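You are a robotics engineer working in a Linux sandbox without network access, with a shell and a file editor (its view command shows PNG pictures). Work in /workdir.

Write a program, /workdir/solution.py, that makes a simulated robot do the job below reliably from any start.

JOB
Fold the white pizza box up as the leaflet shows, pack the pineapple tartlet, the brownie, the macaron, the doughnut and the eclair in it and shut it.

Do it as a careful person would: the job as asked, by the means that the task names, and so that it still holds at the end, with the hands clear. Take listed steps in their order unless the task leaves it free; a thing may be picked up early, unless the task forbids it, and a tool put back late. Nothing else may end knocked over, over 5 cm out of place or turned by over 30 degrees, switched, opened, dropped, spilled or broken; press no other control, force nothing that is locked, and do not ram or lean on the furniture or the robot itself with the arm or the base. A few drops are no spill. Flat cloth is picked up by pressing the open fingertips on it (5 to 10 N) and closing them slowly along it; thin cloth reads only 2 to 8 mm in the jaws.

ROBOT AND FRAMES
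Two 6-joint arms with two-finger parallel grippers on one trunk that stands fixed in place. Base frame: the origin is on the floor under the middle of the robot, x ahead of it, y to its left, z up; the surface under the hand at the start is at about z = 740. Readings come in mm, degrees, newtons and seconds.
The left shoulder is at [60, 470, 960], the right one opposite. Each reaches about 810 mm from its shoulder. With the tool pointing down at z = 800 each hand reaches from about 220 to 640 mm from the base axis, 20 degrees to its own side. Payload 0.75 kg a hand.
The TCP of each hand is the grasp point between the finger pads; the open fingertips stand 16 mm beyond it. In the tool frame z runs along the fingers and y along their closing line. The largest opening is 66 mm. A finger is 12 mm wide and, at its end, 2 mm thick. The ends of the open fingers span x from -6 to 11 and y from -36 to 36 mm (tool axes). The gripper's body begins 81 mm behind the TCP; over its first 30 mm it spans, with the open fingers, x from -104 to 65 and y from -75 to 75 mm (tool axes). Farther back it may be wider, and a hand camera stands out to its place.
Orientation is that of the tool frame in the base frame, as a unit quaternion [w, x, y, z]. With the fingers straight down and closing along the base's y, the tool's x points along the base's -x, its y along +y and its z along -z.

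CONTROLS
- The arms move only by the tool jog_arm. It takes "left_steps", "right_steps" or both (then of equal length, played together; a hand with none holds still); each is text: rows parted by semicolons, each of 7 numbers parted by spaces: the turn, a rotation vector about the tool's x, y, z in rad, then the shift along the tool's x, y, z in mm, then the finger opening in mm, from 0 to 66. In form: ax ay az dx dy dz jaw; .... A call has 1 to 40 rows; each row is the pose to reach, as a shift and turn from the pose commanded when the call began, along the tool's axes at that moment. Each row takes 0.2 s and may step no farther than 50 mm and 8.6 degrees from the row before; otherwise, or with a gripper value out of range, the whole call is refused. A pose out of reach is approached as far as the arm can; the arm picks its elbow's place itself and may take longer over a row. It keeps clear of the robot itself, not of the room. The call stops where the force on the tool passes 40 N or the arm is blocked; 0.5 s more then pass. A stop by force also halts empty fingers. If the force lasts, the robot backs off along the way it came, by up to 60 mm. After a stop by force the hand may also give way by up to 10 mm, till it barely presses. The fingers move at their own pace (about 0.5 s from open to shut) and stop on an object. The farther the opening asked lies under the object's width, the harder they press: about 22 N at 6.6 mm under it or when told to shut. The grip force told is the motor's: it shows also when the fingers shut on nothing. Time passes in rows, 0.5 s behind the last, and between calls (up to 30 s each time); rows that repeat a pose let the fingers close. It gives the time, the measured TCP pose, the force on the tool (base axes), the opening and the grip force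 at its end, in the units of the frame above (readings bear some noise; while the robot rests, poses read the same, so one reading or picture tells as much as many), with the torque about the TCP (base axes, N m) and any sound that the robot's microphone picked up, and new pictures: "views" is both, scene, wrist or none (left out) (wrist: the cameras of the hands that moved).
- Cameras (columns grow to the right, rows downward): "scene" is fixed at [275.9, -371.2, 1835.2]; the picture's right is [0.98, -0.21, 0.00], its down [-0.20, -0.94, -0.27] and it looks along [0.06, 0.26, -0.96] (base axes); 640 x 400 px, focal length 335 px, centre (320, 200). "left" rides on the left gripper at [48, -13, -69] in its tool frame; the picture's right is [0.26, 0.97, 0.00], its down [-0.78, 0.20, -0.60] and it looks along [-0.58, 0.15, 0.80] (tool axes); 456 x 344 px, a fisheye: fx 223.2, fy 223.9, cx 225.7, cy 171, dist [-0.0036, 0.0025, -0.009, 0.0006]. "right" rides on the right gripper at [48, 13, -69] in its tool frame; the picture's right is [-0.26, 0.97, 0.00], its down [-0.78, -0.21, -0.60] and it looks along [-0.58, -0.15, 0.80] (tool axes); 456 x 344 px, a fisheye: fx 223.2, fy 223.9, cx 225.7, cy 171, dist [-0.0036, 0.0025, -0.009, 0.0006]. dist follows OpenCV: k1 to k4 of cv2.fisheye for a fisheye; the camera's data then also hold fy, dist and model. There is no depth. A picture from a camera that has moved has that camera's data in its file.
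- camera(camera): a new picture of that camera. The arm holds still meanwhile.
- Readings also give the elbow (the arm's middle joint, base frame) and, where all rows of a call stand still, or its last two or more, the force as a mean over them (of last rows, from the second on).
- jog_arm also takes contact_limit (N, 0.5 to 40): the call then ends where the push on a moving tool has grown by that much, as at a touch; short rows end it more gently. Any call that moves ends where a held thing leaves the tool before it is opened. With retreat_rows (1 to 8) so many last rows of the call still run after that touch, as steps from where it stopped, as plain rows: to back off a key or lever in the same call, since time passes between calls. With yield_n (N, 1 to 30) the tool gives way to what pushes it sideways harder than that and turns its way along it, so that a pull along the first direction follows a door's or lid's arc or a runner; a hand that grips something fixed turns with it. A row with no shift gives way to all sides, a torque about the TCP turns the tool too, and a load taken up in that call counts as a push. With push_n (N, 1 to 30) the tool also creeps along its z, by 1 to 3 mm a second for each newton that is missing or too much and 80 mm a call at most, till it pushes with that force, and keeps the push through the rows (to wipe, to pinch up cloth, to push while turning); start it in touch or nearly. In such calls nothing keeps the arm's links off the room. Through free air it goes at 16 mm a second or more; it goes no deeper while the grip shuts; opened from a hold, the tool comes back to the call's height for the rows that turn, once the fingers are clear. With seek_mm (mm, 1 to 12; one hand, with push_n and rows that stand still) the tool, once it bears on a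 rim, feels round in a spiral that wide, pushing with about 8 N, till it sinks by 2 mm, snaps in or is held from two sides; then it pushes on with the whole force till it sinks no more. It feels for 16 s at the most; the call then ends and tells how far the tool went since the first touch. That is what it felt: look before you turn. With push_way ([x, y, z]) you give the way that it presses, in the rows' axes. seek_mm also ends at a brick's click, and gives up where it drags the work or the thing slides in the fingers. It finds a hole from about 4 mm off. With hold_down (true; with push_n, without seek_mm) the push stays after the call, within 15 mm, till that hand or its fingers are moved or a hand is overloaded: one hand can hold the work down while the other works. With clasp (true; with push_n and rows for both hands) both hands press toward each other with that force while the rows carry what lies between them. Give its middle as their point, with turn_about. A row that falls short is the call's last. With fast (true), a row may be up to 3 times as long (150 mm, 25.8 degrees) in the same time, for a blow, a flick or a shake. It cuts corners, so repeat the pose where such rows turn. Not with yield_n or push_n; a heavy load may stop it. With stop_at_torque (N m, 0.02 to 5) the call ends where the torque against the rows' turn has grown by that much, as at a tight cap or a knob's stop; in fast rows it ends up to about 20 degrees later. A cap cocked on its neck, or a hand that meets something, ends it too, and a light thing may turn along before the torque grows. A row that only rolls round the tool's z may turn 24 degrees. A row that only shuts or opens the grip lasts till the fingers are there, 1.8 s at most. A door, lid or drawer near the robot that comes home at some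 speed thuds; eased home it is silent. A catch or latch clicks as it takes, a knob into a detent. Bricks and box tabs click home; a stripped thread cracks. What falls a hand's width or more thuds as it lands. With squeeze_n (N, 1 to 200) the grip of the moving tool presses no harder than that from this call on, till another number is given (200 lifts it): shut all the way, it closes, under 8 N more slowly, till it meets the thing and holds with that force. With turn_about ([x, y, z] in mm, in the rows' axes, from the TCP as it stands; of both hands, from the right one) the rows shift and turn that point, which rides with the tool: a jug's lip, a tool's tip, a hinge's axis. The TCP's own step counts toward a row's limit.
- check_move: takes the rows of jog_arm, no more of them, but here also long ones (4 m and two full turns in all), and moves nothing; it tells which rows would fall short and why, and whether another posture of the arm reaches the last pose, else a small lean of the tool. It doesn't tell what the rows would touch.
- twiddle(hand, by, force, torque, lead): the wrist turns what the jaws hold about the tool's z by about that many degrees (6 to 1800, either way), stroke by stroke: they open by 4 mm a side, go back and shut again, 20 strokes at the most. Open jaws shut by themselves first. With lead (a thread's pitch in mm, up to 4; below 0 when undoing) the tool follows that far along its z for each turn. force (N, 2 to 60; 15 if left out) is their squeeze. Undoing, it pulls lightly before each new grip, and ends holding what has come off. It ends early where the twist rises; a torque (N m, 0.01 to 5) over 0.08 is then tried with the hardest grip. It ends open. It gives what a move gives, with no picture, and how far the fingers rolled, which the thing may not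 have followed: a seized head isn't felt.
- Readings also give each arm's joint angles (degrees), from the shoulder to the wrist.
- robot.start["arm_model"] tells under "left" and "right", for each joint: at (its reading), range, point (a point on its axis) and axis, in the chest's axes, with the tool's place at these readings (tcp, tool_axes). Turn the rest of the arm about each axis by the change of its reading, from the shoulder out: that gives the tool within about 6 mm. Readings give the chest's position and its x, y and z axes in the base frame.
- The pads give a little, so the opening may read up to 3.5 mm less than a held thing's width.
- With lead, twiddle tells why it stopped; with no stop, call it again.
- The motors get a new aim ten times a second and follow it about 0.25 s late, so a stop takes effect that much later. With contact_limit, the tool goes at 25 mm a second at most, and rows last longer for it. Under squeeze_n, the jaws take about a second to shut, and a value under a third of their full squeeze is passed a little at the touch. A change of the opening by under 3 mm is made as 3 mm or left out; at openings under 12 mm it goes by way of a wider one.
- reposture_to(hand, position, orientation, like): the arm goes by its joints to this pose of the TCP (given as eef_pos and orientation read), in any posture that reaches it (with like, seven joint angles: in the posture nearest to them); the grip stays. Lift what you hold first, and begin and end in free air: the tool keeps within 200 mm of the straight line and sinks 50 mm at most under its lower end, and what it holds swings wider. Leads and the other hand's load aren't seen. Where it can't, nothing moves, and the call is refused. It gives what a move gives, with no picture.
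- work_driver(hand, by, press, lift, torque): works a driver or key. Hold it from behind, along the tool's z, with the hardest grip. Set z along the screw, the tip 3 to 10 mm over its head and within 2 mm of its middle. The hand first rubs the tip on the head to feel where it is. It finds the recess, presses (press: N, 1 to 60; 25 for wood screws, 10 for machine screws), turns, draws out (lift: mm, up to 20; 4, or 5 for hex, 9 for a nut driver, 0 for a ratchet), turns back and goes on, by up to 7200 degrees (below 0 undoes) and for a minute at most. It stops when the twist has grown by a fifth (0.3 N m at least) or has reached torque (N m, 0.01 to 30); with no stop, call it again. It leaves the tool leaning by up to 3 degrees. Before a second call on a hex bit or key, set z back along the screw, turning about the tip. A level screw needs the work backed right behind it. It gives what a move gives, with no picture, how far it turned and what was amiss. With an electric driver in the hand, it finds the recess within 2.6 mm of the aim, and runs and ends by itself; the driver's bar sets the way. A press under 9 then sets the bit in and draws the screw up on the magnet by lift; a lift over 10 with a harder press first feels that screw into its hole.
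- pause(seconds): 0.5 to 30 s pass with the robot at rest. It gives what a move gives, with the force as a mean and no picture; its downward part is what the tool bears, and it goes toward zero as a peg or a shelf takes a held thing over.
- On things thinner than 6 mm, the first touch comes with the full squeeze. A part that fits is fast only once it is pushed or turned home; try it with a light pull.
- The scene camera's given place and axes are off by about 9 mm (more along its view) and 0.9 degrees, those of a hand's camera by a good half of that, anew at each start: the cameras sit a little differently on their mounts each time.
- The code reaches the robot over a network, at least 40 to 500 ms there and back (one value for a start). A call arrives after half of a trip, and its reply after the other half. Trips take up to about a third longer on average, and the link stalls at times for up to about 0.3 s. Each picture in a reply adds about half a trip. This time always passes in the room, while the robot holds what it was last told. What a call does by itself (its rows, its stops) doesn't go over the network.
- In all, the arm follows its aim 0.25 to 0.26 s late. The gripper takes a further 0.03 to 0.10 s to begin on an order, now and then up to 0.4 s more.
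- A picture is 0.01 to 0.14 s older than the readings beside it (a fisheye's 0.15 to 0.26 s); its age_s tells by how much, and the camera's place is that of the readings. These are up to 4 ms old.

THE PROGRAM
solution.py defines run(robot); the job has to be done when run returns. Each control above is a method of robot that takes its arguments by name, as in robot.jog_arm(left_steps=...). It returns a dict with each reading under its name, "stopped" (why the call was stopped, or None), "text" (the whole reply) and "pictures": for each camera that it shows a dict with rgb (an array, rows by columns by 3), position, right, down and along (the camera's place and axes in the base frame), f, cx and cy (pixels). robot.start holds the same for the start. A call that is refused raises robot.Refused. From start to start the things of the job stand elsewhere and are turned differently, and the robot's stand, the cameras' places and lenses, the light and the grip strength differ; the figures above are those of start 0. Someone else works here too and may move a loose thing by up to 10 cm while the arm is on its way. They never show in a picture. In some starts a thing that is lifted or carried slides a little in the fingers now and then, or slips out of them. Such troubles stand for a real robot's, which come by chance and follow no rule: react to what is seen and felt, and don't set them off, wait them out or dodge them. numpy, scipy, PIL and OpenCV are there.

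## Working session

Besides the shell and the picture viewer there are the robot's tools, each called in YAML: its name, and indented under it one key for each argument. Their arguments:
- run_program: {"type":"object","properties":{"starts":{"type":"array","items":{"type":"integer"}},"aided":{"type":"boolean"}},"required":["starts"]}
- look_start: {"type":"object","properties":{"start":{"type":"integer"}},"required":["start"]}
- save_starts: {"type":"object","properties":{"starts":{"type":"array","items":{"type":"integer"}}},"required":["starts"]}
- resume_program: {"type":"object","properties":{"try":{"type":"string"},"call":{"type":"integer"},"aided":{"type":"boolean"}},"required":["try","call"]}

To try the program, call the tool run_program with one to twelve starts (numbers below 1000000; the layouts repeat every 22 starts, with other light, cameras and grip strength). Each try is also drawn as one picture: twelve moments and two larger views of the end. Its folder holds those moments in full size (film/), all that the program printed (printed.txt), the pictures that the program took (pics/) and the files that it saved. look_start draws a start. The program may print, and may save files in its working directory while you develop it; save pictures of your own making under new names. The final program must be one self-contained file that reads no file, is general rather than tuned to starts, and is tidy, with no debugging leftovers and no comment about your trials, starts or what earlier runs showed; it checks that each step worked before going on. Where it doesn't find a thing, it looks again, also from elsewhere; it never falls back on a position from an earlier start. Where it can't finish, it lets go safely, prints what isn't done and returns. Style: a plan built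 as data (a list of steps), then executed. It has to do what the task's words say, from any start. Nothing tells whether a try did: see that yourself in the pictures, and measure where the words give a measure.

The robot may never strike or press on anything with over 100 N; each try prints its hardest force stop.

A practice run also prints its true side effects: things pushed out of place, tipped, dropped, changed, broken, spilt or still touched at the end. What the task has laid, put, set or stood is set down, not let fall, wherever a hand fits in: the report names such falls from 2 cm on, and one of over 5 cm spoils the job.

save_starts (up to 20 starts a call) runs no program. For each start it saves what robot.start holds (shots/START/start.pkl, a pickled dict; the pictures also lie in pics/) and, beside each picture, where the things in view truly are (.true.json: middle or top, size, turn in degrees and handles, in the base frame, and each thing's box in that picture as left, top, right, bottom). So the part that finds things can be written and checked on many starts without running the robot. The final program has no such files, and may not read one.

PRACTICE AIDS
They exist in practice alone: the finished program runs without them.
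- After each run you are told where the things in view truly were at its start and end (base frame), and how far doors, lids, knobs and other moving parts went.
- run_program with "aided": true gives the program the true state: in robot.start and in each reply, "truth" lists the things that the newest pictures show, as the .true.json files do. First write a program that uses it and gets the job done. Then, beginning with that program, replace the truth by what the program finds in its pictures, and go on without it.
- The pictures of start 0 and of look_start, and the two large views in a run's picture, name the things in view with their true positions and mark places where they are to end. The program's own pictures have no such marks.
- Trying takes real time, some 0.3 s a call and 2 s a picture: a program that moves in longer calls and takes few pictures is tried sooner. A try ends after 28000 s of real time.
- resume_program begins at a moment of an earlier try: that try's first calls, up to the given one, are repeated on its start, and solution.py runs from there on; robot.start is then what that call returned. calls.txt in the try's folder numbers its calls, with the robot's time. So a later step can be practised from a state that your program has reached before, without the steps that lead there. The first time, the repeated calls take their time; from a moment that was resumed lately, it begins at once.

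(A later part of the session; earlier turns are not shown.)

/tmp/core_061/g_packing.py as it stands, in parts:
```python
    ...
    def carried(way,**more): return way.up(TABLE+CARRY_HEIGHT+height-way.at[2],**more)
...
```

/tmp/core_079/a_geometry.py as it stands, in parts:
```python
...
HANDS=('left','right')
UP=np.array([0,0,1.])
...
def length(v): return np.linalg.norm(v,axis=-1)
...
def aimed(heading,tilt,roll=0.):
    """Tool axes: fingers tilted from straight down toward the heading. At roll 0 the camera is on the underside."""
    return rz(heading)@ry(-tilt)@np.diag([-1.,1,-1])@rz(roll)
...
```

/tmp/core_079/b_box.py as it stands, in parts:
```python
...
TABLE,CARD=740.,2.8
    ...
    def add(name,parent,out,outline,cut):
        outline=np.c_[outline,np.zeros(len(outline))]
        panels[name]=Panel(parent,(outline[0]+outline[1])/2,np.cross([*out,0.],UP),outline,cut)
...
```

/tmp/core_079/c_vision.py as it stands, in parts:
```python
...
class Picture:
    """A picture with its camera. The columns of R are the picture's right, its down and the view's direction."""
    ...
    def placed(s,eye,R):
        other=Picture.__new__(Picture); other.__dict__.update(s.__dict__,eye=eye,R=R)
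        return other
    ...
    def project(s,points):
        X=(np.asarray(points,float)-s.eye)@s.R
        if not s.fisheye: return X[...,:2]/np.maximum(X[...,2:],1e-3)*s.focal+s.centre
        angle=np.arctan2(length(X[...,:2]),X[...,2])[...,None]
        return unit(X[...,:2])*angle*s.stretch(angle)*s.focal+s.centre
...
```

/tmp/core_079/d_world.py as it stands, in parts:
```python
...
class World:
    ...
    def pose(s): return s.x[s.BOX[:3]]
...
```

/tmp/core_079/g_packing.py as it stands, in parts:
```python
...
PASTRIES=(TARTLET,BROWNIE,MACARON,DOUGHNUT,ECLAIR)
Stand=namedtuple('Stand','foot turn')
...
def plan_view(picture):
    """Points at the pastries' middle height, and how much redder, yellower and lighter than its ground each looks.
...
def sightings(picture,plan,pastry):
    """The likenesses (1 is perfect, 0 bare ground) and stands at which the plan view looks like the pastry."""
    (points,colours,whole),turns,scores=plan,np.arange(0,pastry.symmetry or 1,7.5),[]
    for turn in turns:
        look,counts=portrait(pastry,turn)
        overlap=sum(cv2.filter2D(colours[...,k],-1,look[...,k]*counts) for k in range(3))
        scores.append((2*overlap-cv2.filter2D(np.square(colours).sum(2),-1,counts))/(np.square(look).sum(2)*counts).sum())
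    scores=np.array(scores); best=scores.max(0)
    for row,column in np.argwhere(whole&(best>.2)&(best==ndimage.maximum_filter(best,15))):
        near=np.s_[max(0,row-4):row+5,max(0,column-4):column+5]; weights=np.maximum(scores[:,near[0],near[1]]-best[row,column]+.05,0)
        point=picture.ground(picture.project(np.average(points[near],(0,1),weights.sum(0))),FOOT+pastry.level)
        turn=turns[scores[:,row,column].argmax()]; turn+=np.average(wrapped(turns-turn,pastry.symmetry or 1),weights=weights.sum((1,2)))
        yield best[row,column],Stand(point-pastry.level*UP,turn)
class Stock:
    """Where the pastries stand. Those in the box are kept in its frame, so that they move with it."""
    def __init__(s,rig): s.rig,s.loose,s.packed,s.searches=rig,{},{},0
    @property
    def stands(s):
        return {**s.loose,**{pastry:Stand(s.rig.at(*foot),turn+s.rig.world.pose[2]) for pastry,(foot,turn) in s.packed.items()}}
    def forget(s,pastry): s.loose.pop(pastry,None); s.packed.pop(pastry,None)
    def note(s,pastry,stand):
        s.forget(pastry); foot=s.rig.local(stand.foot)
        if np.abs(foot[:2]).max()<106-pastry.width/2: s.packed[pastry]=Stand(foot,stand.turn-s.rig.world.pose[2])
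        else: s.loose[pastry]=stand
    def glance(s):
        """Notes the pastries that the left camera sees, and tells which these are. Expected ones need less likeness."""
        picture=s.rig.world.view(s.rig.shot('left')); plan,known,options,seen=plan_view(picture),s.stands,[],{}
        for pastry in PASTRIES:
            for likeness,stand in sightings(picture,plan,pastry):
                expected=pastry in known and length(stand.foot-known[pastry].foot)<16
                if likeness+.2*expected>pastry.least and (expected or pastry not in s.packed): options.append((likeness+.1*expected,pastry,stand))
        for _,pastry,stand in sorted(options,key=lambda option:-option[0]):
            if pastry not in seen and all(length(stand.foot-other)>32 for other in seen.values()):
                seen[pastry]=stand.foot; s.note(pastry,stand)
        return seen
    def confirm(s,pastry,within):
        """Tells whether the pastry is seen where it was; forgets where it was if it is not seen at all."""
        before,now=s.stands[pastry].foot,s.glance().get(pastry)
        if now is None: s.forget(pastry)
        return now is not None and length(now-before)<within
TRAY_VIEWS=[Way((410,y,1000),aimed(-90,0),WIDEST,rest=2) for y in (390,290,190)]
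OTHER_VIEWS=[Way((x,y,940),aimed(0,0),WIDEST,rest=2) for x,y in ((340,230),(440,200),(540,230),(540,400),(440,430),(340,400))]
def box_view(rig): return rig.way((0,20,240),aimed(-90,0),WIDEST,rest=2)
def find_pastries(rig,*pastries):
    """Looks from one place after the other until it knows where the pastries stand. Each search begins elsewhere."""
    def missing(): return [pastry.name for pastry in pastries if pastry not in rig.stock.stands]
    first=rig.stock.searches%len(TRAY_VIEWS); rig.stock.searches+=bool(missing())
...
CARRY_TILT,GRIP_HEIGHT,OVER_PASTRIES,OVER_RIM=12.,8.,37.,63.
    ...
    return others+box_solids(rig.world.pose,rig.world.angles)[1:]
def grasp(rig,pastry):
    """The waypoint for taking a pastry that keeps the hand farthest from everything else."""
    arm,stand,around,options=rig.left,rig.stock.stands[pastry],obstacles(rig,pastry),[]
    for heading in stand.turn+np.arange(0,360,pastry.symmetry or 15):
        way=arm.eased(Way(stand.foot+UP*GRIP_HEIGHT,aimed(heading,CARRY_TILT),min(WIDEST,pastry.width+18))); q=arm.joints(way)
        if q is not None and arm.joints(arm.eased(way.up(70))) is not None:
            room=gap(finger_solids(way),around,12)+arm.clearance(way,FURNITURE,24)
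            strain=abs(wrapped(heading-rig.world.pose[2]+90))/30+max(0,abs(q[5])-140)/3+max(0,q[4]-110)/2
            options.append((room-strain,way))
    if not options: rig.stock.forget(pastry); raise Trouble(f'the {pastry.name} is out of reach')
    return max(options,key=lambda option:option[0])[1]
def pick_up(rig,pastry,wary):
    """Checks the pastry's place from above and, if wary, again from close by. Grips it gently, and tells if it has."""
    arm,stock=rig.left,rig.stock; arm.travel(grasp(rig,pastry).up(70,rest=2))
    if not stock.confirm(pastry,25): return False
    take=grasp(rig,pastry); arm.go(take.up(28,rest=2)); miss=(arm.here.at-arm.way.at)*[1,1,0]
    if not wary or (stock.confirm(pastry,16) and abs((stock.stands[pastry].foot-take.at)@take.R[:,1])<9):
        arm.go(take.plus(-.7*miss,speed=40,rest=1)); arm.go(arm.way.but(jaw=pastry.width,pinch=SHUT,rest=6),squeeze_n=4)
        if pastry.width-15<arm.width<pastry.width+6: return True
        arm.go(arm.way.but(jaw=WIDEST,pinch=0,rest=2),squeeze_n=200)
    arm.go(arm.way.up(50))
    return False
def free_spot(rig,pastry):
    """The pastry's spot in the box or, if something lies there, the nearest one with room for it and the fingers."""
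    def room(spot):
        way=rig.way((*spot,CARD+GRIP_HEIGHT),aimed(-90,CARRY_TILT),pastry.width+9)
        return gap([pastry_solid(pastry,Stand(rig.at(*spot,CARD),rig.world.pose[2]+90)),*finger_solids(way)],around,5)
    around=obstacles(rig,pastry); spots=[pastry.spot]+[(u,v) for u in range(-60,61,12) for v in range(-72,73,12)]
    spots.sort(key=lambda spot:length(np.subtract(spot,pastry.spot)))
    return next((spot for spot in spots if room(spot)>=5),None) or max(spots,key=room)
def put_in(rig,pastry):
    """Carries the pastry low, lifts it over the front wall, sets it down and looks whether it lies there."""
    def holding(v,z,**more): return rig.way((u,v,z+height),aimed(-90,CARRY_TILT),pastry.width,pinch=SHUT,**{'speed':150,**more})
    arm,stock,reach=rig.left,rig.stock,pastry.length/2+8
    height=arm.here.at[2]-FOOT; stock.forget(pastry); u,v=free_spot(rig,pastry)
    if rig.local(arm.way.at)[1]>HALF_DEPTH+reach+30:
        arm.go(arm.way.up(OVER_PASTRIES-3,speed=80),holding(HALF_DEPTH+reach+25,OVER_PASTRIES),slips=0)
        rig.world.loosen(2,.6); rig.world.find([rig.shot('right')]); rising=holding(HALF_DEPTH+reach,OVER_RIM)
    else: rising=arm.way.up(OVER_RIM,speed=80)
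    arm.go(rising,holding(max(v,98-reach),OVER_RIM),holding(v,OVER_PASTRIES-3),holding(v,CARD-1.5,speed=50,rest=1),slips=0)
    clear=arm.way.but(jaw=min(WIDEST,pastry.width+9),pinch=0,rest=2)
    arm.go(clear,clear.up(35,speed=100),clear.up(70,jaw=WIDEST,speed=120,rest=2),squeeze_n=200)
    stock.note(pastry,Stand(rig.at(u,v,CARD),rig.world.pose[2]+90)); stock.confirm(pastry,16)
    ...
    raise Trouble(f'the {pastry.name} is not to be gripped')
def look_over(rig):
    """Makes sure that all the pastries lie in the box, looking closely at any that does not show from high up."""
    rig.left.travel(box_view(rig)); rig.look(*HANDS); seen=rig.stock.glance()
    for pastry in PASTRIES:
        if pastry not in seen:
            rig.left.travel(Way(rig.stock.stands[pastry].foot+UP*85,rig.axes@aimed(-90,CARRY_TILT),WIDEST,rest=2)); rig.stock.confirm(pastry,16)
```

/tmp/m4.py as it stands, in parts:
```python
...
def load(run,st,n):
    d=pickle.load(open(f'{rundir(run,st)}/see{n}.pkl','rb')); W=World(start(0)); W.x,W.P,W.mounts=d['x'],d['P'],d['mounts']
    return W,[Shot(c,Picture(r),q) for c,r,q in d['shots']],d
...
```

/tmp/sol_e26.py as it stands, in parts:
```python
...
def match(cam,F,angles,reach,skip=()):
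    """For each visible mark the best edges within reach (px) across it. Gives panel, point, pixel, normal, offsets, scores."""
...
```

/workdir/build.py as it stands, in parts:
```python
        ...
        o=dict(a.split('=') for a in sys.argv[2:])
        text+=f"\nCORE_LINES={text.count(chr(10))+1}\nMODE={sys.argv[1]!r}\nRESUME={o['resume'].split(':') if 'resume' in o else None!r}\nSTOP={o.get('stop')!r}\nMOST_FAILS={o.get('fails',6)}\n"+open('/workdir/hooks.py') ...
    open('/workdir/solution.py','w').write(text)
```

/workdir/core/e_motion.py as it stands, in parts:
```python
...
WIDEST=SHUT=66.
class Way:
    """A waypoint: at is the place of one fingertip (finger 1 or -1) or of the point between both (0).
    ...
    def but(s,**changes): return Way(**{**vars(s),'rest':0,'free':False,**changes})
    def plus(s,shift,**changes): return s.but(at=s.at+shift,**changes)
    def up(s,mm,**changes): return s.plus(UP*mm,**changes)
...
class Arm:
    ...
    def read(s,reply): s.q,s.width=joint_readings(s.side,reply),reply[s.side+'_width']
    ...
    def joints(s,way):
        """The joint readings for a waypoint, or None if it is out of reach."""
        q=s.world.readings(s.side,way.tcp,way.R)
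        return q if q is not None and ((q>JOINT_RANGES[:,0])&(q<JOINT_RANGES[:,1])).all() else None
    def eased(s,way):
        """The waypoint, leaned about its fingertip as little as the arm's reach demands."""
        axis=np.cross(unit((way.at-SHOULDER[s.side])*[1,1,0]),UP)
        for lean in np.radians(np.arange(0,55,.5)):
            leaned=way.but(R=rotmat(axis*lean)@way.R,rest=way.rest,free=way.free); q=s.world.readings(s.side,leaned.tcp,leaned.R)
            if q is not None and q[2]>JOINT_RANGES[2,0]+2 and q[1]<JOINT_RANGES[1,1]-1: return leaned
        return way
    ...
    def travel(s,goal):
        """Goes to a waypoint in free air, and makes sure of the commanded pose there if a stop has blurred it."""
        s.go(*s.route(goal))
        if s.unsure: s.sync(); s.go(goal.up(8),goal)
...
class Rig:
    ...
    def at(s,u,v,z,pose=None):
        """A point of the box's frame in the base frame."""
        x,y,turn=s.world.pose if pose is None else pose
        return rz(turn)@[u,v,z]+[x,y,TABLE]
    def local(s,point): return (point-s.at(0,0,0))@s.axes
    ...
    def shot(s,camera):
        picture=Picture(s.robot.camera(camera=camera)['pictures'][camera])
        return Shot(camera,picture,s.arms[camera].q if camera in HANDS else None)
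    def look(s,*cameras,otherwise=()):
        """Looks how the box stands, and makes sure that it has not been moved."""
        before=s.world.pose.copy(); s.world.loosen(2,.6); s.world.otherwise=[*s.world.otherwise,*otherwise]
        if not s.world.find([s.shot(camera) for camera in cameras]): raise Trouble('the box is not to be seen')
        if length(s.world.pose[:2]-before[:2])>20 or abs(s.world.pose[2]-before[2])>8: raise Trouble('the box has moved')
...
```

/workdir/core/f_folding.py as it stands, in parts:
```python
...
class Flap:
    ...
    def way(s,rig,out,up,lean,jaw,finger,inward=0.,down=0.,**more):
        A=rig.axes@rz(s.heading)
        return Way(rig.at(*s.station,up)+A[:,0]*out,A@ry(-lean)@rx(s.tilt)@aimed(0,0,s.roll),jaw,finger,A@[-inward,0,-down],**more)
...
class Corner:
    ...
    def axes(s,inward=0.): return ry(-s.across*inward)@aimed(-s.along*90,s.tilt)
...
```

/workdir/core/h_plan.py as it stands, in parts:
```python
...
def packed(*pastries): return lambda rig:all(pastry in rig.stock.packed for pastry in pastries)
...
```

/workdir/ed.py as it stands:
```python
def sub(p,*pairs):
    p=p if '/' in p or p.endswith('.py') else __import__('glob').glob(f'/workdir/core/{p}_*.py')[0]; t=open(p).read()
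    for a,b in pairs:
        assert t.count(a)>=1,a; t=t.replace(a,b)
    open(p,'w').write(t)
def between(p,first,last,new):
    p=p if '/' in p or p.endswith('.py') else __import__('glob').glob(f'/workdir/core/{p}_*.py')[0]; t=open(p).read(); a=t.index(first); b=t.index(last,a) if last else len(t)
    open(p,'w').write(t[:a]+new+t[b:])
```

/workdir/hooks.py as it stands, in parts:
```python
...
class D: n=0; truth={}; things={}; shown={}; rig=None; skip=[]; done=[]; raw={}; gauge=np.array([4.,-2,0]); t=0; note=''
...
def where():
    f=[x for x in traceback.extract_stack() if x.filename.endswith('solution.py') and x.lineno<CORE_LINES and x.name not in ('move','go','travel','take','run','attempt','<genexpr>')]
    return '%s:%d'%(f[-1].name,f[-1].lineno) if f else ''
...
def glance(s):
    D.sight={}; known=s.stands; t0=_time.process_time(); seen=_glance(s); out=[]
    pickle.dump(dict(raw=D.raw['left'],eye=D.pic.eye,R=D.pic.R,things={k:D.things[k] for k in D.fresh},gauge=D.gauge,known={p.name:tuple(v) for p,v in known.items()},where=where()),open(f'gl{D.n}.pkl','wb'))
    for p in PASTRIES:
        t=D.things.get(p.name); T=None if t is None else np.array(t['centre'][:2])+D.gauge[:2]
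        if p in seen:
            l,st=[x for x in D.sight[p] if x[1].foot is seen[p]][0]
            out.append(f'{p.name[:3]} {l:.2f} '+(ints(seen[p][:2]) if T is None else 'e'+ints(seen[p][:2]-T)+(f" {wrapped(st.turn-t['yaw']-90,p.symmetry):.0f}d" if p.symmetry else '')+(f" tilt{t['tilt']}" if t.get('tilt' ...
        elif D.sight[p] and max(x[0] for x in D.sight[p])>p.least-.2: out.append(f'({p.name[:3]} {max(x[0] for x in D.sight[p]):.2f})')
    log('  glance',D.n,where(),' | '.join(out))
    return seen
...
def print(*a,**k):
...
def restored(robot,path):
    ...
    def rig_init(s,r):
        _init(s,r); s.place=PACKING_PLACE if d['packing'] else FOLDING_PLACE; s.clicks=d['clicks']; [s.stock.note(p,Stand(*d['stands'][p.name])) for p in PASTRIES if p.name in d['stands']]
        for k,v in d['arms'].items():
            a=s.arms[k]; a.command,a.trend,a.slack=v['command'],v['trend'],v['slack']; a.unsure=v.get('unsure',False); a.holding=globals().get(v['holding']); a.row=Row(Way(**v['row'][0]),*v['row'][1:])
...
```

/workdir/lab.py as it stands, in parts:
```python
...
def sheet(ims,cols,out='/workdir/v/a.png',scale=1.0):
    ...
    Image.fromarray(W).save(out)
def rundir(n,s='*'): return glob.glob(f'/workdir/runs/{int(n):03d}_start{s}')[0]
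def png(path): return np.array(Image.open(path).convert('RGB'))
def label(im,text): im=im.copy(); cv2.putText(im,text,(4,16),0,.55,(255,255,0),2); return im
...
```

```bash
cd /workdir && cp -r core keep_core_083 && python - <<'E'
from ed import *
sub('g',
('''    """The likenesses (1 is perfect, 0 bare ground) and stands at which the plan view looks like the pastry."""''',
 '''    """Where the plan view looks like the pastry: the likeness (1 is perfect), the stand and if it is seen whole."""'''),
("np.argwhere(whole&(best>.2)&","np.argwhere(ndimage.binary_dilation(whole,iterations=16)&(best>.2)&"),
("yield best[row,column],Stand(point-pastry.level*UP,turn)","yield best[row,column],Stand(point-pastry.level*UP,turn),whole[row,column]"))
between('g','class Stock:','    def confirm(',
'''class Stock:
    """Where the pastries stand. Those in the box are kept in its frame, so that they move with it."""
    def __init__(s,rig):
        s.rig,s.loose,s.packed=rig,{},{}; s.carried,s.searches=set(),0
    @property
    def stands(s):
        return {**s.loose,**{pastry:Stand(s.rig.at(*foot),turn+s.rig.world.pose[2]) for pastry,(foot,turn) in s.packed.items()}}
    def near(s,stand,within): return {pastry for pastry,(foot,_) in s.stands.items() if length(stand.foot-foot)<within}
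    def inside(s,pastry,stand): return np.abs(s.rig.local(stand.foot)[:2]).max()<106-pastry.width/2
    def forget(s,pastry): s.loose.pop(pastry,None); s.packed.pop(pastry,None)
    def note(s,pastry,stand):
        """Notes where a pastry stands, and so that no other does."""
        for other in {pastry}|s.near(stand,25): s.forget(other)
        if s.inside(pastry,stand): s.packed[pastry]=Stand(s.rig.local(stand.foot),stand.turn-s.rig.world.pose[2])
        else: s.loose[pastry]=stand
    def credit(s,pastry,stand):
        """What a sighting's likeness gains by agreeing with what is known, or loses by going against it."""
        if pastry in s.near(stand,16): return .2
        if s.inside(pastry,stand) and pastry not in s.carried: return -1
        return -.15 if pastry in s.packed or s.near(stand,32)-{pastry} else 0
    def glance(s):
        """Notes the pastries that the left camera sees whole, and tells where. One seen in part only keeps its spot."""
        picture=s.rig.world.view(s.rig.shot('left')); plan,options,taken,seen=plan_view(picture),[],[],{}
        for pastry in PASTRIES:
            for likeness,stand,whole in sightings(picture,plan,pastry):
                credit=s.credit(pastry,stand)
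                if likeness+credit>pastry.least: options.append((likeness+max(credit,0)/2,pastry,stand,whole))
        for _,pastry,stand,whole in sorted(options,key=lambda option:-option[0]):
            if pastry not in seen and all(length(stand.foot-other)>32 for other in taken):
                taken.append(stand.foot)
                if whole: seen[pastry]=stand.foot; s.note(pastry,stand)
        return seen
''')
sub('g',
("def pick_up(rig,pastry,wary):","""def overlook(way):
    \"\"\"The waypoint from which the hand's camera has a good view of what stands at the given one.\"\"\"
    return way.plus(UP*70+way.R[:,0]*13,rest=2)
def pick_up(rig,pastry,wary):"""),
("arm.travel(grasp(rig,pastry).up(70,rest=2))","arm.travel(overlook(grasp(rig,pastry)))"),
("arm.joints(arm.eased(way.up(70)))","arm.joints(arm.eased(overlook(way)))"),
("clear.up(70,jaw=WIDEST,speed=120,rest=2)","overlook(clear.but(jaw=WIDEST,speed=120))"),
("stock.forget(pastry); u,v=free_spot(rig,pastry)","stock.forget(pastry); stock.carried.add(pastry); u,v=free_spot(rig,pastry)"))
# overlook must precede grasp
t=open('core/g_packing.py').read(); a=t.index('def overlook'); b=t.index('def pick_up'); f=t[a:b]; t=t[:a]+t[b:]; t=t.replace('def grasp(',f+'def grasp(')
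open('core/g_packing.py','w').write(t)
between('g','def look_over(rig):','','''def look_over(rig):
    """Makes sure that no pastry is left and all lie in the box, looking closely at any that is not seen from above."""
    for view in TRAY_VIEWS[:2]: rig.left.travel(view); rig.stock.glance()
    rig.left.travel(box_view(rig)); rig.look(*HANDS); seen=rig.stock.glance()
    for pastry in PASTRIES:
        if pastry in rig.stock.packed and pastry not in seen:
            rig.left.travel(overlook(Way(rig.stock.stands[pastry].foot+UP*15,rig.axes@aimed(-90,CARRY_TILT),WIDEST))); rig.stock.confirm(pastry,16)
''')
sub('hooks.py',("l,st=[x for x","l,st,_=[x for x"),("[s.stock.note(p,Stand(*d['stands'][p.name])) for p in PASTRIES if p.name in d['stands']]","[s.stock.note(p,Stand(*d['stands'][p.name])) for p in PASTRIES if p.name in d['stands']]; s.stock.carried|=set(s.stock.packed)"),
("elif D.sight[p] and max(x[0] for x in D.sight[p])>p.least-.2: out.append(f'({p.name[:3]} {max(x[0] for x in D.sight[p]):.2f})')","elif D.sight[p] and max(x[0] for x in D.sight[p])>p.least-.2: out.append(f'({p.name[:3]} {max(x[0] for x in D.sight[p]):.2f}{\"\" if max(D.sight[p],key=lambda x:x[0])[2] else \"*\"})')"))
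E
grep -h "glance.*find_pastries" runs/083_start*/log.txt runs/078_start*/log.txt | cut -c1-150 | head -50; sed -n '/^def shut_lid/,$p' core/f_folding.py; grep -n "def shut_lid" core/*
```

```text
  glance 318 find_pastries:1828 pin 0.86 e-3,2 | bro 0.94 e-3,3 1d | mac 0.95 e-3,2 | dou 0.67 e-5,2 | ecl 0.93 e-4,3 2d
  glance 247 find_pastries:1828 pin 0.80 e-5,-2 | bro 0.88 e-4,-4 0d | mac 0.94 e-4,-3 | dou 0.59 e-7,-4 | ecl 0.94 e-3,-4 0d
  glance 274 find_pastries:1828 mac 0.96 e-4,-3
  glance 313 find_pastries:1828 pin 0.72 e0,6 | bro 0.89 e1,4 -0d | mac 0.94 e2,3 | dou 0.57 e1,2 | ecl 0.95 e4,3 -1d
  glance 342 find_pastries:1828 
  glance 344 find_pastries:1828 (pin 0.35) | bro 0.83 e2,6 -2d in | (ecl 0.66)
  glance 346 find_pastries:1828 (bro 0.65) | mac 0.95 e2,3 | dou 0.62 e1,2 | ecl 0.95 e4,3 -1d
  glance 258 find_pastries:1828 pin 0.86 e-4,3 | bro 0.93 e-5,2 1d | mac 0.95 e-4,2 | dou 0.57 e-4,2 | ecl 0.61 e-7,4 0d
  glance 266 find_pastries:1828 pin 0.83 e0,-1 | bro 0.86 e1,-2 0d | mac 0.96 e1,-1 | dou 0.76 e-3,-3 | ecl 0.93 e1,-2 1d
  glance 290 find_pastries:1828 (bro 0.56) | (ecl 0.95)
  glance 292 find_pastries:1828 (pin 0.36) | bro 0.79 e0,2 -5d in | (ecl 0.62)
  glance 316 find_pastries:1828 (pin 0.37) | bro 0.77 e-1,1 -4d in | mac 0.91 e0,-1 in | dou 0.63 e-2,-4 in | (ecl 0.65)
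  glance 248 find_pastries:1828 pin 0.84 e-3,-3 | bro 0.84 e-2,-4 1d | mac 0.98 e-3,-4 | dou 0.77 e-4,-4 | ecl 0.79 e4,-4 5d
  glance 245 find_pastries:1828 pin 0.89 e-1,2 | bro 0.91 e-1,0 -0d | mac 0.94 e-2,0 | dou 0.59 e-1,0 | ecl 0.80 e-5,0 3d
  glance 262 find_pastries:1828 pin 0.86 e0,0 | bro 0.94 e0,-2 0d | mac 0.94 e0,-2 | dou 0.69 e1,-4 | ecl 0.60 e-3,1 4d
  glance 260 find_pastries:1828 pin 0.82 e3,0 | bro 0.93 e3,0 -1d | mac 0.93 e2,0 | dou 0.66 e-1,0 | ecl 0.90 e1,1 -1d
  glance 267 find_pastries:1828 pin 0.88 e0,0 | bro 0.93 e0,0 -1d | mac 0.97 e0,0 | dou 0.68 e-2,0 | ecl 0.80 e-2,2 1d
  glance 279 find_pastries:1828 pin 0.83 e-2,4 | (bro 0.63) | mac 0.97 e-2,1 | dou 0.66 e-2,0 | ecl 0.94 e0,0 -1d
  glance 281 find_pastries:1828 pin 0.86 e-1,3 | bro 0.93 e0,1 1d | mac 0.98 e-1,1 | (ecl 0.55)
  glance 262 find_pastries:1828 pin 0.80 e-2,3 | bro 0.85 e0,3 -2d | mac 0.95 e0,0 | dou 0.74 e0,-1 | ecl 0.94 e3,1 -1d
  glance 233 find_pastries:1784 pin 0.80 e-4,-2 | bro 0.87 e-4,-4 0d | mac 0.94 e-4,-3 | dou 0.62 e-6,-4 | ecl 0.94 e-3,-4 -0d
  glance 251 find_pastries:1784 (pin 0.44) | bro 0.93 e-3,-4 1d | mac 0.92 e-3,-2 | (ecl 0.59)
  glance 258 find_pastries:1784 (pin 0.43) | bro 0.92 e-3,-3 1d | (ecl 0.54)
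  glance 265 find_pastries:1784 (pin 0.39) | bro 0.88 e-3,-4 0d | mac 0.92 e-3,-3 | dou 0.51 e-6,-4 | ecl 0.94 e-3,-4 0d
  glance 272 find_pastries:1784 (pin 0.46) | bro 0.93 e-4,-4 2d | mac 0.95 e-4,-2 | (ecl 0.59)
  glance 286 find_pastries:1784 (pin 0.43) | bro 0.93 e-3,-3 0d | (ecl 0.55)
  glance 293 find_pastries:1784 (pin 0.40) | bro 0.88 e-4,-4 1d | mac 0.95 e-4,-3 | dou 0.59 e-7,-4 | ecl 0.94 e-3,-4 0d
  glance 330 find_pastries:1784 (pin 0.36) | (bro 0.69) | ecl 0.93 e-3,-3 -1d
  glance 305 find_pastries:1784 pin 0.73 e-1,7 | bro 0.89 e0,5 -0d | mac 0.94 e1,3 | dou 0.59 e0,2 | ecl 0.94 e3,3 -1d
  glance 245 find_pastries:1784 (pin 0.43) | bro 0.92 e0,-1 1d | mac 0.93 e0,-2 | dou 0.53 e0,-1 | ecl 0.75 e-1,1 1d
  glance 247 find_pastries:1784 pin 0.82 e1,-1 | (bro 0.66) | mac 0.97 e-1,-1 | dou 0.56 e-1,0 | ecl 0.88 e-1,0 0d
  glance 273 find_pastries:1784 pin 0.87 e-2,2 | bro 0.89 e-1,0 -0d | mac 0.95 e-2,1 | dou 0.71 e-3,-1 | ecl 0.94 e-3,1 0d
  glance 239 find_pastries:1784 pin 0.85 e2,-1 | bro 0.94 e2,-3 -0d | mac 0.93 e2,-2 | dou 0.72 e2,-4 | ecl 0.75 e1,-1 2d
  glance 260 find_pastries:1784 pin 0.81 e4,1 | bro 0.92 e3,0 -1d | mac 0.93 e2,0 | dou 0.73 e-1,0 | ecl 0.92 e2,2 -1d
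  glance 332 find_pastries:1784 pin 0.86 e-4,1 | bro 0.92 e-4,1 -1d | mac 0.97 e-3,1 | dou 0.63 e-5,1 | ecl 0.73 e-5,5 -1d
  glance 266 find_pastries:1784 pin 0.81 e-2,6 | bro 0.86 e1,1 1d | mac 0.95 e-2,2 | dou 0.70 e-1,-1 | ecl 0.95 e-1,1 -1d
  glance 272 find_pastries:1784 pin 0.74 e-2,4 | bro 0.86 e0,3 -2d | mac 0.86 e0,2 | (dou 0.44) | ecl 0.96 e3,1 -2d
  glance 274 find_pastries:1784 pin 0.68 e-1,1 | bro 0.92 e0,0 0d | mac 0.85 e1,1 | ecl 0.91 e3,-1 1d
  glance 276 find_pastries:1784 pin 0.66 e0,0 | bro 0.91 e1,-1 0d | (ecl 0.50)
  glance 278 find_pastries:1784 
  glance 280 find_pastries:1784 pin 0.80 e-3,-2 | bro 0.93 e1,0 -0d | mac 0.90 e1,-2 | ecl 0.92 e1,0 -0d
  glance 282 find_pastries:1784 pin 0.86 e-1,-2 | bro 0.93 e1,0 -0d | mac 0.92 e1,-2 | (dou 0.32) | ecl 0.93 e3,0 -1d
  glance 284 find_pastries:1784 pin 0.84 e1,-1 | mac 0.94 e2,-2 | dou 0.48 e2,0
  glance 278 find_pastries:1784 pin 0.82 e-2,1 | bro 0.84 e0,1 2d | mac 0.97 e0,1 | dou 0.74 e0,-1 | ecl 0.92 e0,1 2d
  glance 282 find_pastries:1784 pin 0.73 e-1,1 | bro 0.90 e0,0 1d | mac 0.98 e1,0 | ecl 0.95 e1,1 1d
  glance 264 find_pastries:1784 pin 0.84 e-3,3 | bro 0.91 e-1,0 1d | mac 0.95 e-2,1 | dou 0.72 e-4,0 | ecl 0.89 e-3,0 1d
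  glance 238 find_pastries:1784 pin 0.84 e-1,0 | bro 0.93 e0,-1 -0d | mac 0.90 e0,-2 | dou 0.63 e-1,-5 | ecl 0.69 e-1,0 -3d
def shut_lid(rig):
    """The left hand takes the lid over and tucks its lip in, while the right one keeps the box from sliding back."""
    left,right,world=rig.left,rig.right,rig.world
    if world.angles['back']+world.angles['lid']<115: bring_to(rig,PACKING_PLACE)
    lip=min(world.angles['lip']-18,66); lid=min(swing_lid_over(rig),80)
    ready=astride_lip(rig,lid-2,lip,90); stop=rig.way((0,-111.5,38),aimed(90,48,90),speed=30,rest=2)
    left.go(ready.plus(rig.axes@[0,25,35]),ready.up(10),ready.but(speed=50),astride_lip(rig,max(lid,68),lip,speed=50))
    right.go(right.way.back(14),stop.plus(rig.axes@[0,-10,70],speed=120),stop.plus(rig.axes@[0,-22,10],speed=120),stop)
    path=((68,70,0),(69,95,2),(70,112,3),(72,124,3),(78,124,3),(82,124,3),(85,114,3),(87,104,2))
    left.go(*[astride_lip(rig,max(lid,a),b,push=push,speed=40) for a,b,push in path])
    opened=left.way.but(jaw=46,force=(0,0,0),R=rig.axes@aimed(-90,10,-90)); pressing=rig.way((0,68,RIM),aimed(-90,3,-90),46,-1,speed=40)
    left.go(opened,pressing,pressing.but(force=-6*UP,rest=3))
    left.go(pressing,pressing.up(30),pressing.plus(rig.axes@[0,60,110],speed=120)); right.go(stop.plus(rig.axes@[0,-40,0],speed=120))
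    world.expect(2,**LID_RESTS[-1])
    look_at_box(rig)
core/f_folding.py:289:def shut_lid(rig):
```

```bash
cd /workdir && cat > /tmp/g11.py <<'E'
import sys; sys.path.insert(0,'/workdir')
from lab import *
import lab
from multiprocessing import Pool
R=pickle.load(open('/tmp/gall2.pkl','rb'))
BY={p.name:p for p in PASTRIES}
class W:
    pose=np.array([413.,12,0])
    def view(s,x): return x
class FR:
    world=W(); axes=np.eye(3)
    def at(s,*p): return np.array(p)+[413,12,TABLE]
    def local(s,p): return p-[413,12,TABLE]
    def shot(s,c): return s.p
def one(r):
    d=pickle.load(open(r['f'],'rb')); rig=FR(); rig.p=Picture(d['raw']).placed(d['eye'],d['R']); out={}
    plan=lab.plan_view(rig.p); S={p:list(lab.sightings(rig.p,plan,p)) for p in PASTRIES}
    return {p.name:[(float(l),tuple(st),bool(w)) for l,st,w in v] for p,v in S.items()}
if __name__=='__main__':
    with Pool(2) as P: S=P.map(one,R)
    pickle.dump(S,open('/tmp/gS.pkl','wb'))
E
time python /tmp/g11.py
```

```text
real	2m2.311s
user	3m59.744s
sys	0m0.437s
```

```bash
cd /workdir && cat > /tmp/g12.py <<'E'
import sys; sys.path.insert(0,'/workdir')
from lab import *
import lab
R=pickle.load(open('/tmp/gall2.pkl','rb')); S=pickle.load(open('/tmp/gS.pkl','rb'))
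BY={p.name:p for p in PASTRIES}
class W:
    pose=np.array([413.,12,0])
    def view(s,x): return x
class FR:
    world=W(); axes=np.eye(3)
    def at(s,*p): return np.array(p)+[413,12,TABLE]
    def local(s,p): return p-[413,12,TABLE]
    def shot(s,c): return None
lab.plan_view=lambda p:None
tot=0
for mode in ('known','blank','none carried'):
  wrong=[];lost=[];n=0
  for r,s in zip(R,S):
    lab.sightings=lambda pic,plan,p:[(l,Stand(*st),w) for l,st,w in s[p.name]]
    st=Stock(FR()); bad='46' in r['f'].split('/')[-2]
    if mode=='known':
        for k,v in r['known'].items():
            if not (bad and k=='eclair' and v[0][1]<120): st.note(BY[k],Stand(*v))
    st.carried=set(PASTRIES) if mode!='none carried' else set()
    seen=st.glance(); tag=r['f'].split('runs/')[1][:-4].replace('_start','_'); n+=len(seen)
    def ok(k,f): return any(c is not None and length(f[:2]-c[:2])<14 for c in (r['T'][k],r['known'][k][0] if k in r['known'] and k not in r['things'] and not (bad and k=='eclair') else None))
    for p,f in seen.items():
        if not ok(p.name,f): wrong.append((tag,p.name[:3],[round(l,2) for l,x,w in s[p.name] if x[0] is f]))
    for p in PASTRIES:
        if p not in seen and any(w and ok(p.name,x[0]) and l>p.least for l,x,w in s[p.name]): lost.append((tag,p.name[:3]))
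  print(mode,n,'\n wrong',wrong,'\n lost',lost if mode!='none carried' else len(lost))
E
python /tmp/g12.py
```

```text
known 1262 
 wrong [('083_26/gl348', 'ecl', [0.67])] 
 lost []
blank 1243 
 wrong [('066_15/gl273', 'bro', [0.79]), ('066_15/gl297', 'bro', [0.79]), ('066_9/gl304', 'ecl', [0.62]), ('078_36/gl270', 'ecl', [0.61]), ('078_37/gl308', 'bro', [0.73]), ('078_38/gl315', 'ecl', [0.61]), ('083_26/gl348', 'ecl', [0.67]), ('083_53/gl281', 'ecl', [0.6]), ('083_56/gl262', 'ecl', [0.58]), ('083_56/gl293', 'ecl', [0.58])] 
 lost []
none carried 701 
 wrong [('066_15/gl273', 'bro', [0.79]), ('066_15/gl297', 'bro', [0.79]), ('078_36/gl270', 'ecl', [0.61]), ('078_37/gl308', 'bro', [0.73]), ('083_26/gl348', 'ecl', [0.67]), ('083_56/gl262', 'ecl', [0.58])] 
 lost 538
```

```bash
cd /workdir && cat > /tmp/v47.py <<'E'
import sys; sys.path.insert(0,'/workdir')
from lab import *
ims=[]
for t in sys.argv[1:]:
    d=pickle.load(open('/workdir/runs/'+t.replace('_','_start')+'.pkl','rb')); p=Picture(d['raw']).placed(d['eye'],d['R']); plan=plan_view(p)
    im=label(p.rgb,t+' '+d['where'][:5])
    for pa in PASTRIES:
        for l,s,w in sightings(p,plan,pa):
            if l>.5:
                x,y=p.project(s.foot+UP*12); cv2.circle(im,(int(x),int(y)),2,(0,255,0)); cv2.putText(im,f'{pa.name[:3]}{l:.2f}'+'*'*(not w),(int(x)-25,int(y)+12*PASTRIES.index(pa)-24),0,.4,(0,255,255),1)
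    ims.append(im)
sheet(ims,3)
E
python /tmp/v47.py 083_26/gl348 066_15/gl273 078_37/gl308 083_56/gl262 066_9/gl304 083_53/gl281; grep glance runs/083_start26/log.txt | tail -n 14 | cut -c1-160
```

```text
  glance 342 find_pastries:1828 
  glance 344 find_pastries:1828 (pin 0.35) | bro 0.83 e2,6 -2d in | (ecl 0.66)
  glance 346 find_pastries:1828 (bro 0.65) | mac 0.95 e2,3 | dou 0.62 e1,2 | ecl 0.95 e4,3 -1d
  glance 348 confirm:1801 (bro 0.58) | mac 0.87 e4,1 | ecl 0.67 e15,0 -23d
  glance 350 confirm:1801 mac 0.92 e3,0
  glance 357 confirm:1801 bro 0.78 e2,5 -0d in | mac 0.87 e3,1 in | (ecl 0.64)
  glance 359 confirm:1801 dou 0.82 e1,1
  glance 361 confirm:1801 dou 0.72 e1,2
  glance 368 confirm:1801 pin 0.77 e4,3 in | dou 0.81 e3,1 in
  glance 370 confirm:1801 ecl 0.90 e3,-1 -1d
  glance 372 confirm:1801 (bro 0.62) | ecl 0.77 e2,1 -1d
  glance 379 confirm:1801 (bro 0.53) | ecl 0.79 e4,2 -3d in
  glance 383 look_over:1946 pin 0.85 e3,2 in | bro 0.87 e2,1 0d in | dou 0.78 e3,1 in | ecl 0.83 e4,3 -1d in
  glance 385 confirm:1801 (pin 0.38) | bro 0.79 e1,5 -0d in | mac 0.88 e3,1 in | ecl 0.81 e2,4 -1d in
```

View /workdir/v/a.png

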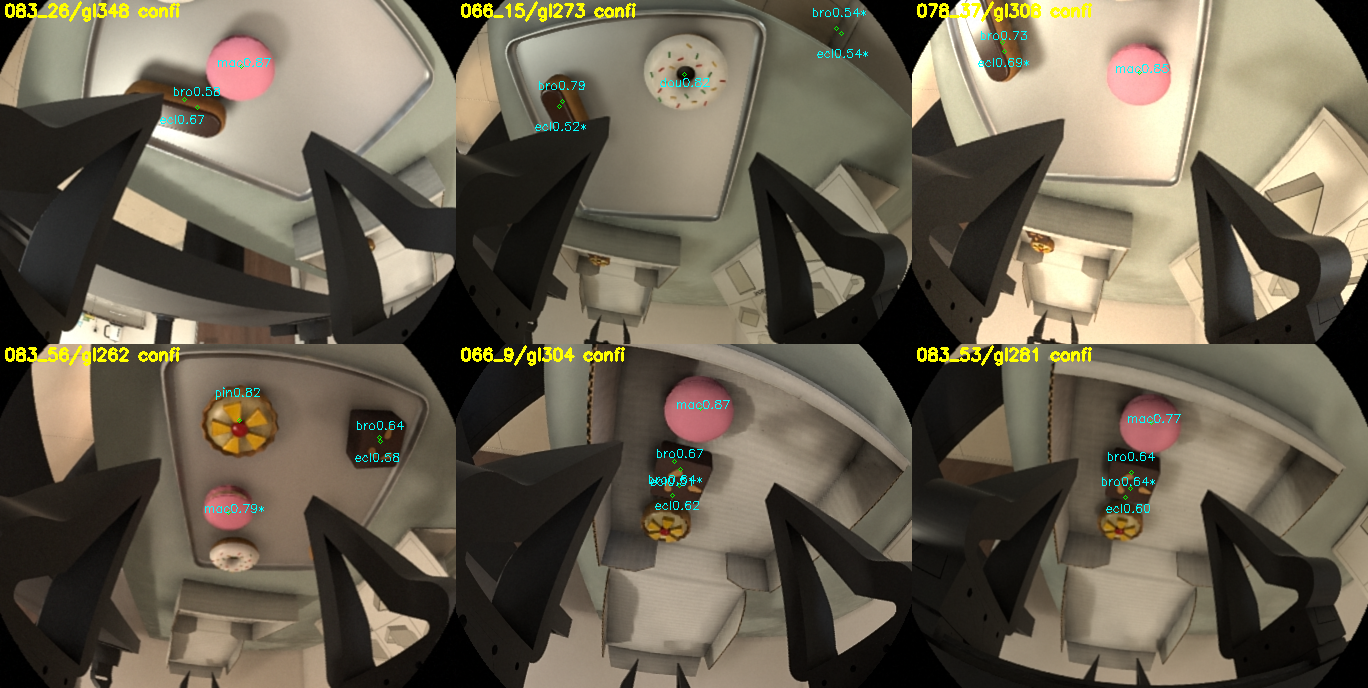

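```bash
cd /workdir && python - <<'E'
from ed import *
between('g','    def glance(s):','    def confirm(','''    def glance(s):
        """Notes the pastries that the left camera sees clearly, and tells where. A spot goes to its best match."""
        picture=s.rig.world.view(s.rig.shot('left')); plan,options,taken,seen=plan_view(picture),[],[],{}
        for pastry in PASTRIES:
            for likeness,stand,whole in sightings(picture,plan,pastry):
                credit=s.credit(pastry,stand); options.append((likeness+credit/2,pastry,stand,whole and likeness+credit>pastry.least))
        for _,pastry,stand,clear in sorted(options,key=lambda option:-option[0]):
            if pastry not in seen and all(length(stand.foot-other)>32 for other in taken):
                taken.append(stand.foot)
                if clear: seen[pastry]=stand.foot; s.note(pastry,stand)
        return seen
''')
E
python /tmp/g12.py
```

```text
known 1262 
 wrong [('083_26/gl348', 'ecl', [0.67])] 
 lost []
blank 1237 
 wrong [('066_15/gl273', 'bro', [0.79]), ('066_15/gl297', 'bro', [0.79]), ('078_36/gl270', 'ecl', [0.61]), ('078_37/gl308', 'bro', [0.73]), ('083_26/gl348', 'ecl', [0.67])] 
 lost [('078_35/gl367', 'ecl')]
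none carried 699 
 wrong [('066_15/gl273', 'bro', [0.79]), ('066_15/gl297', 'bro', [0.79]), ('078_36/gl270', 'ecl', [0.61]), ('078_37/gl308', 'bro', [0.73]), ('083_26/gl348', 'ecl', [0.67])] 
 lost 539
```

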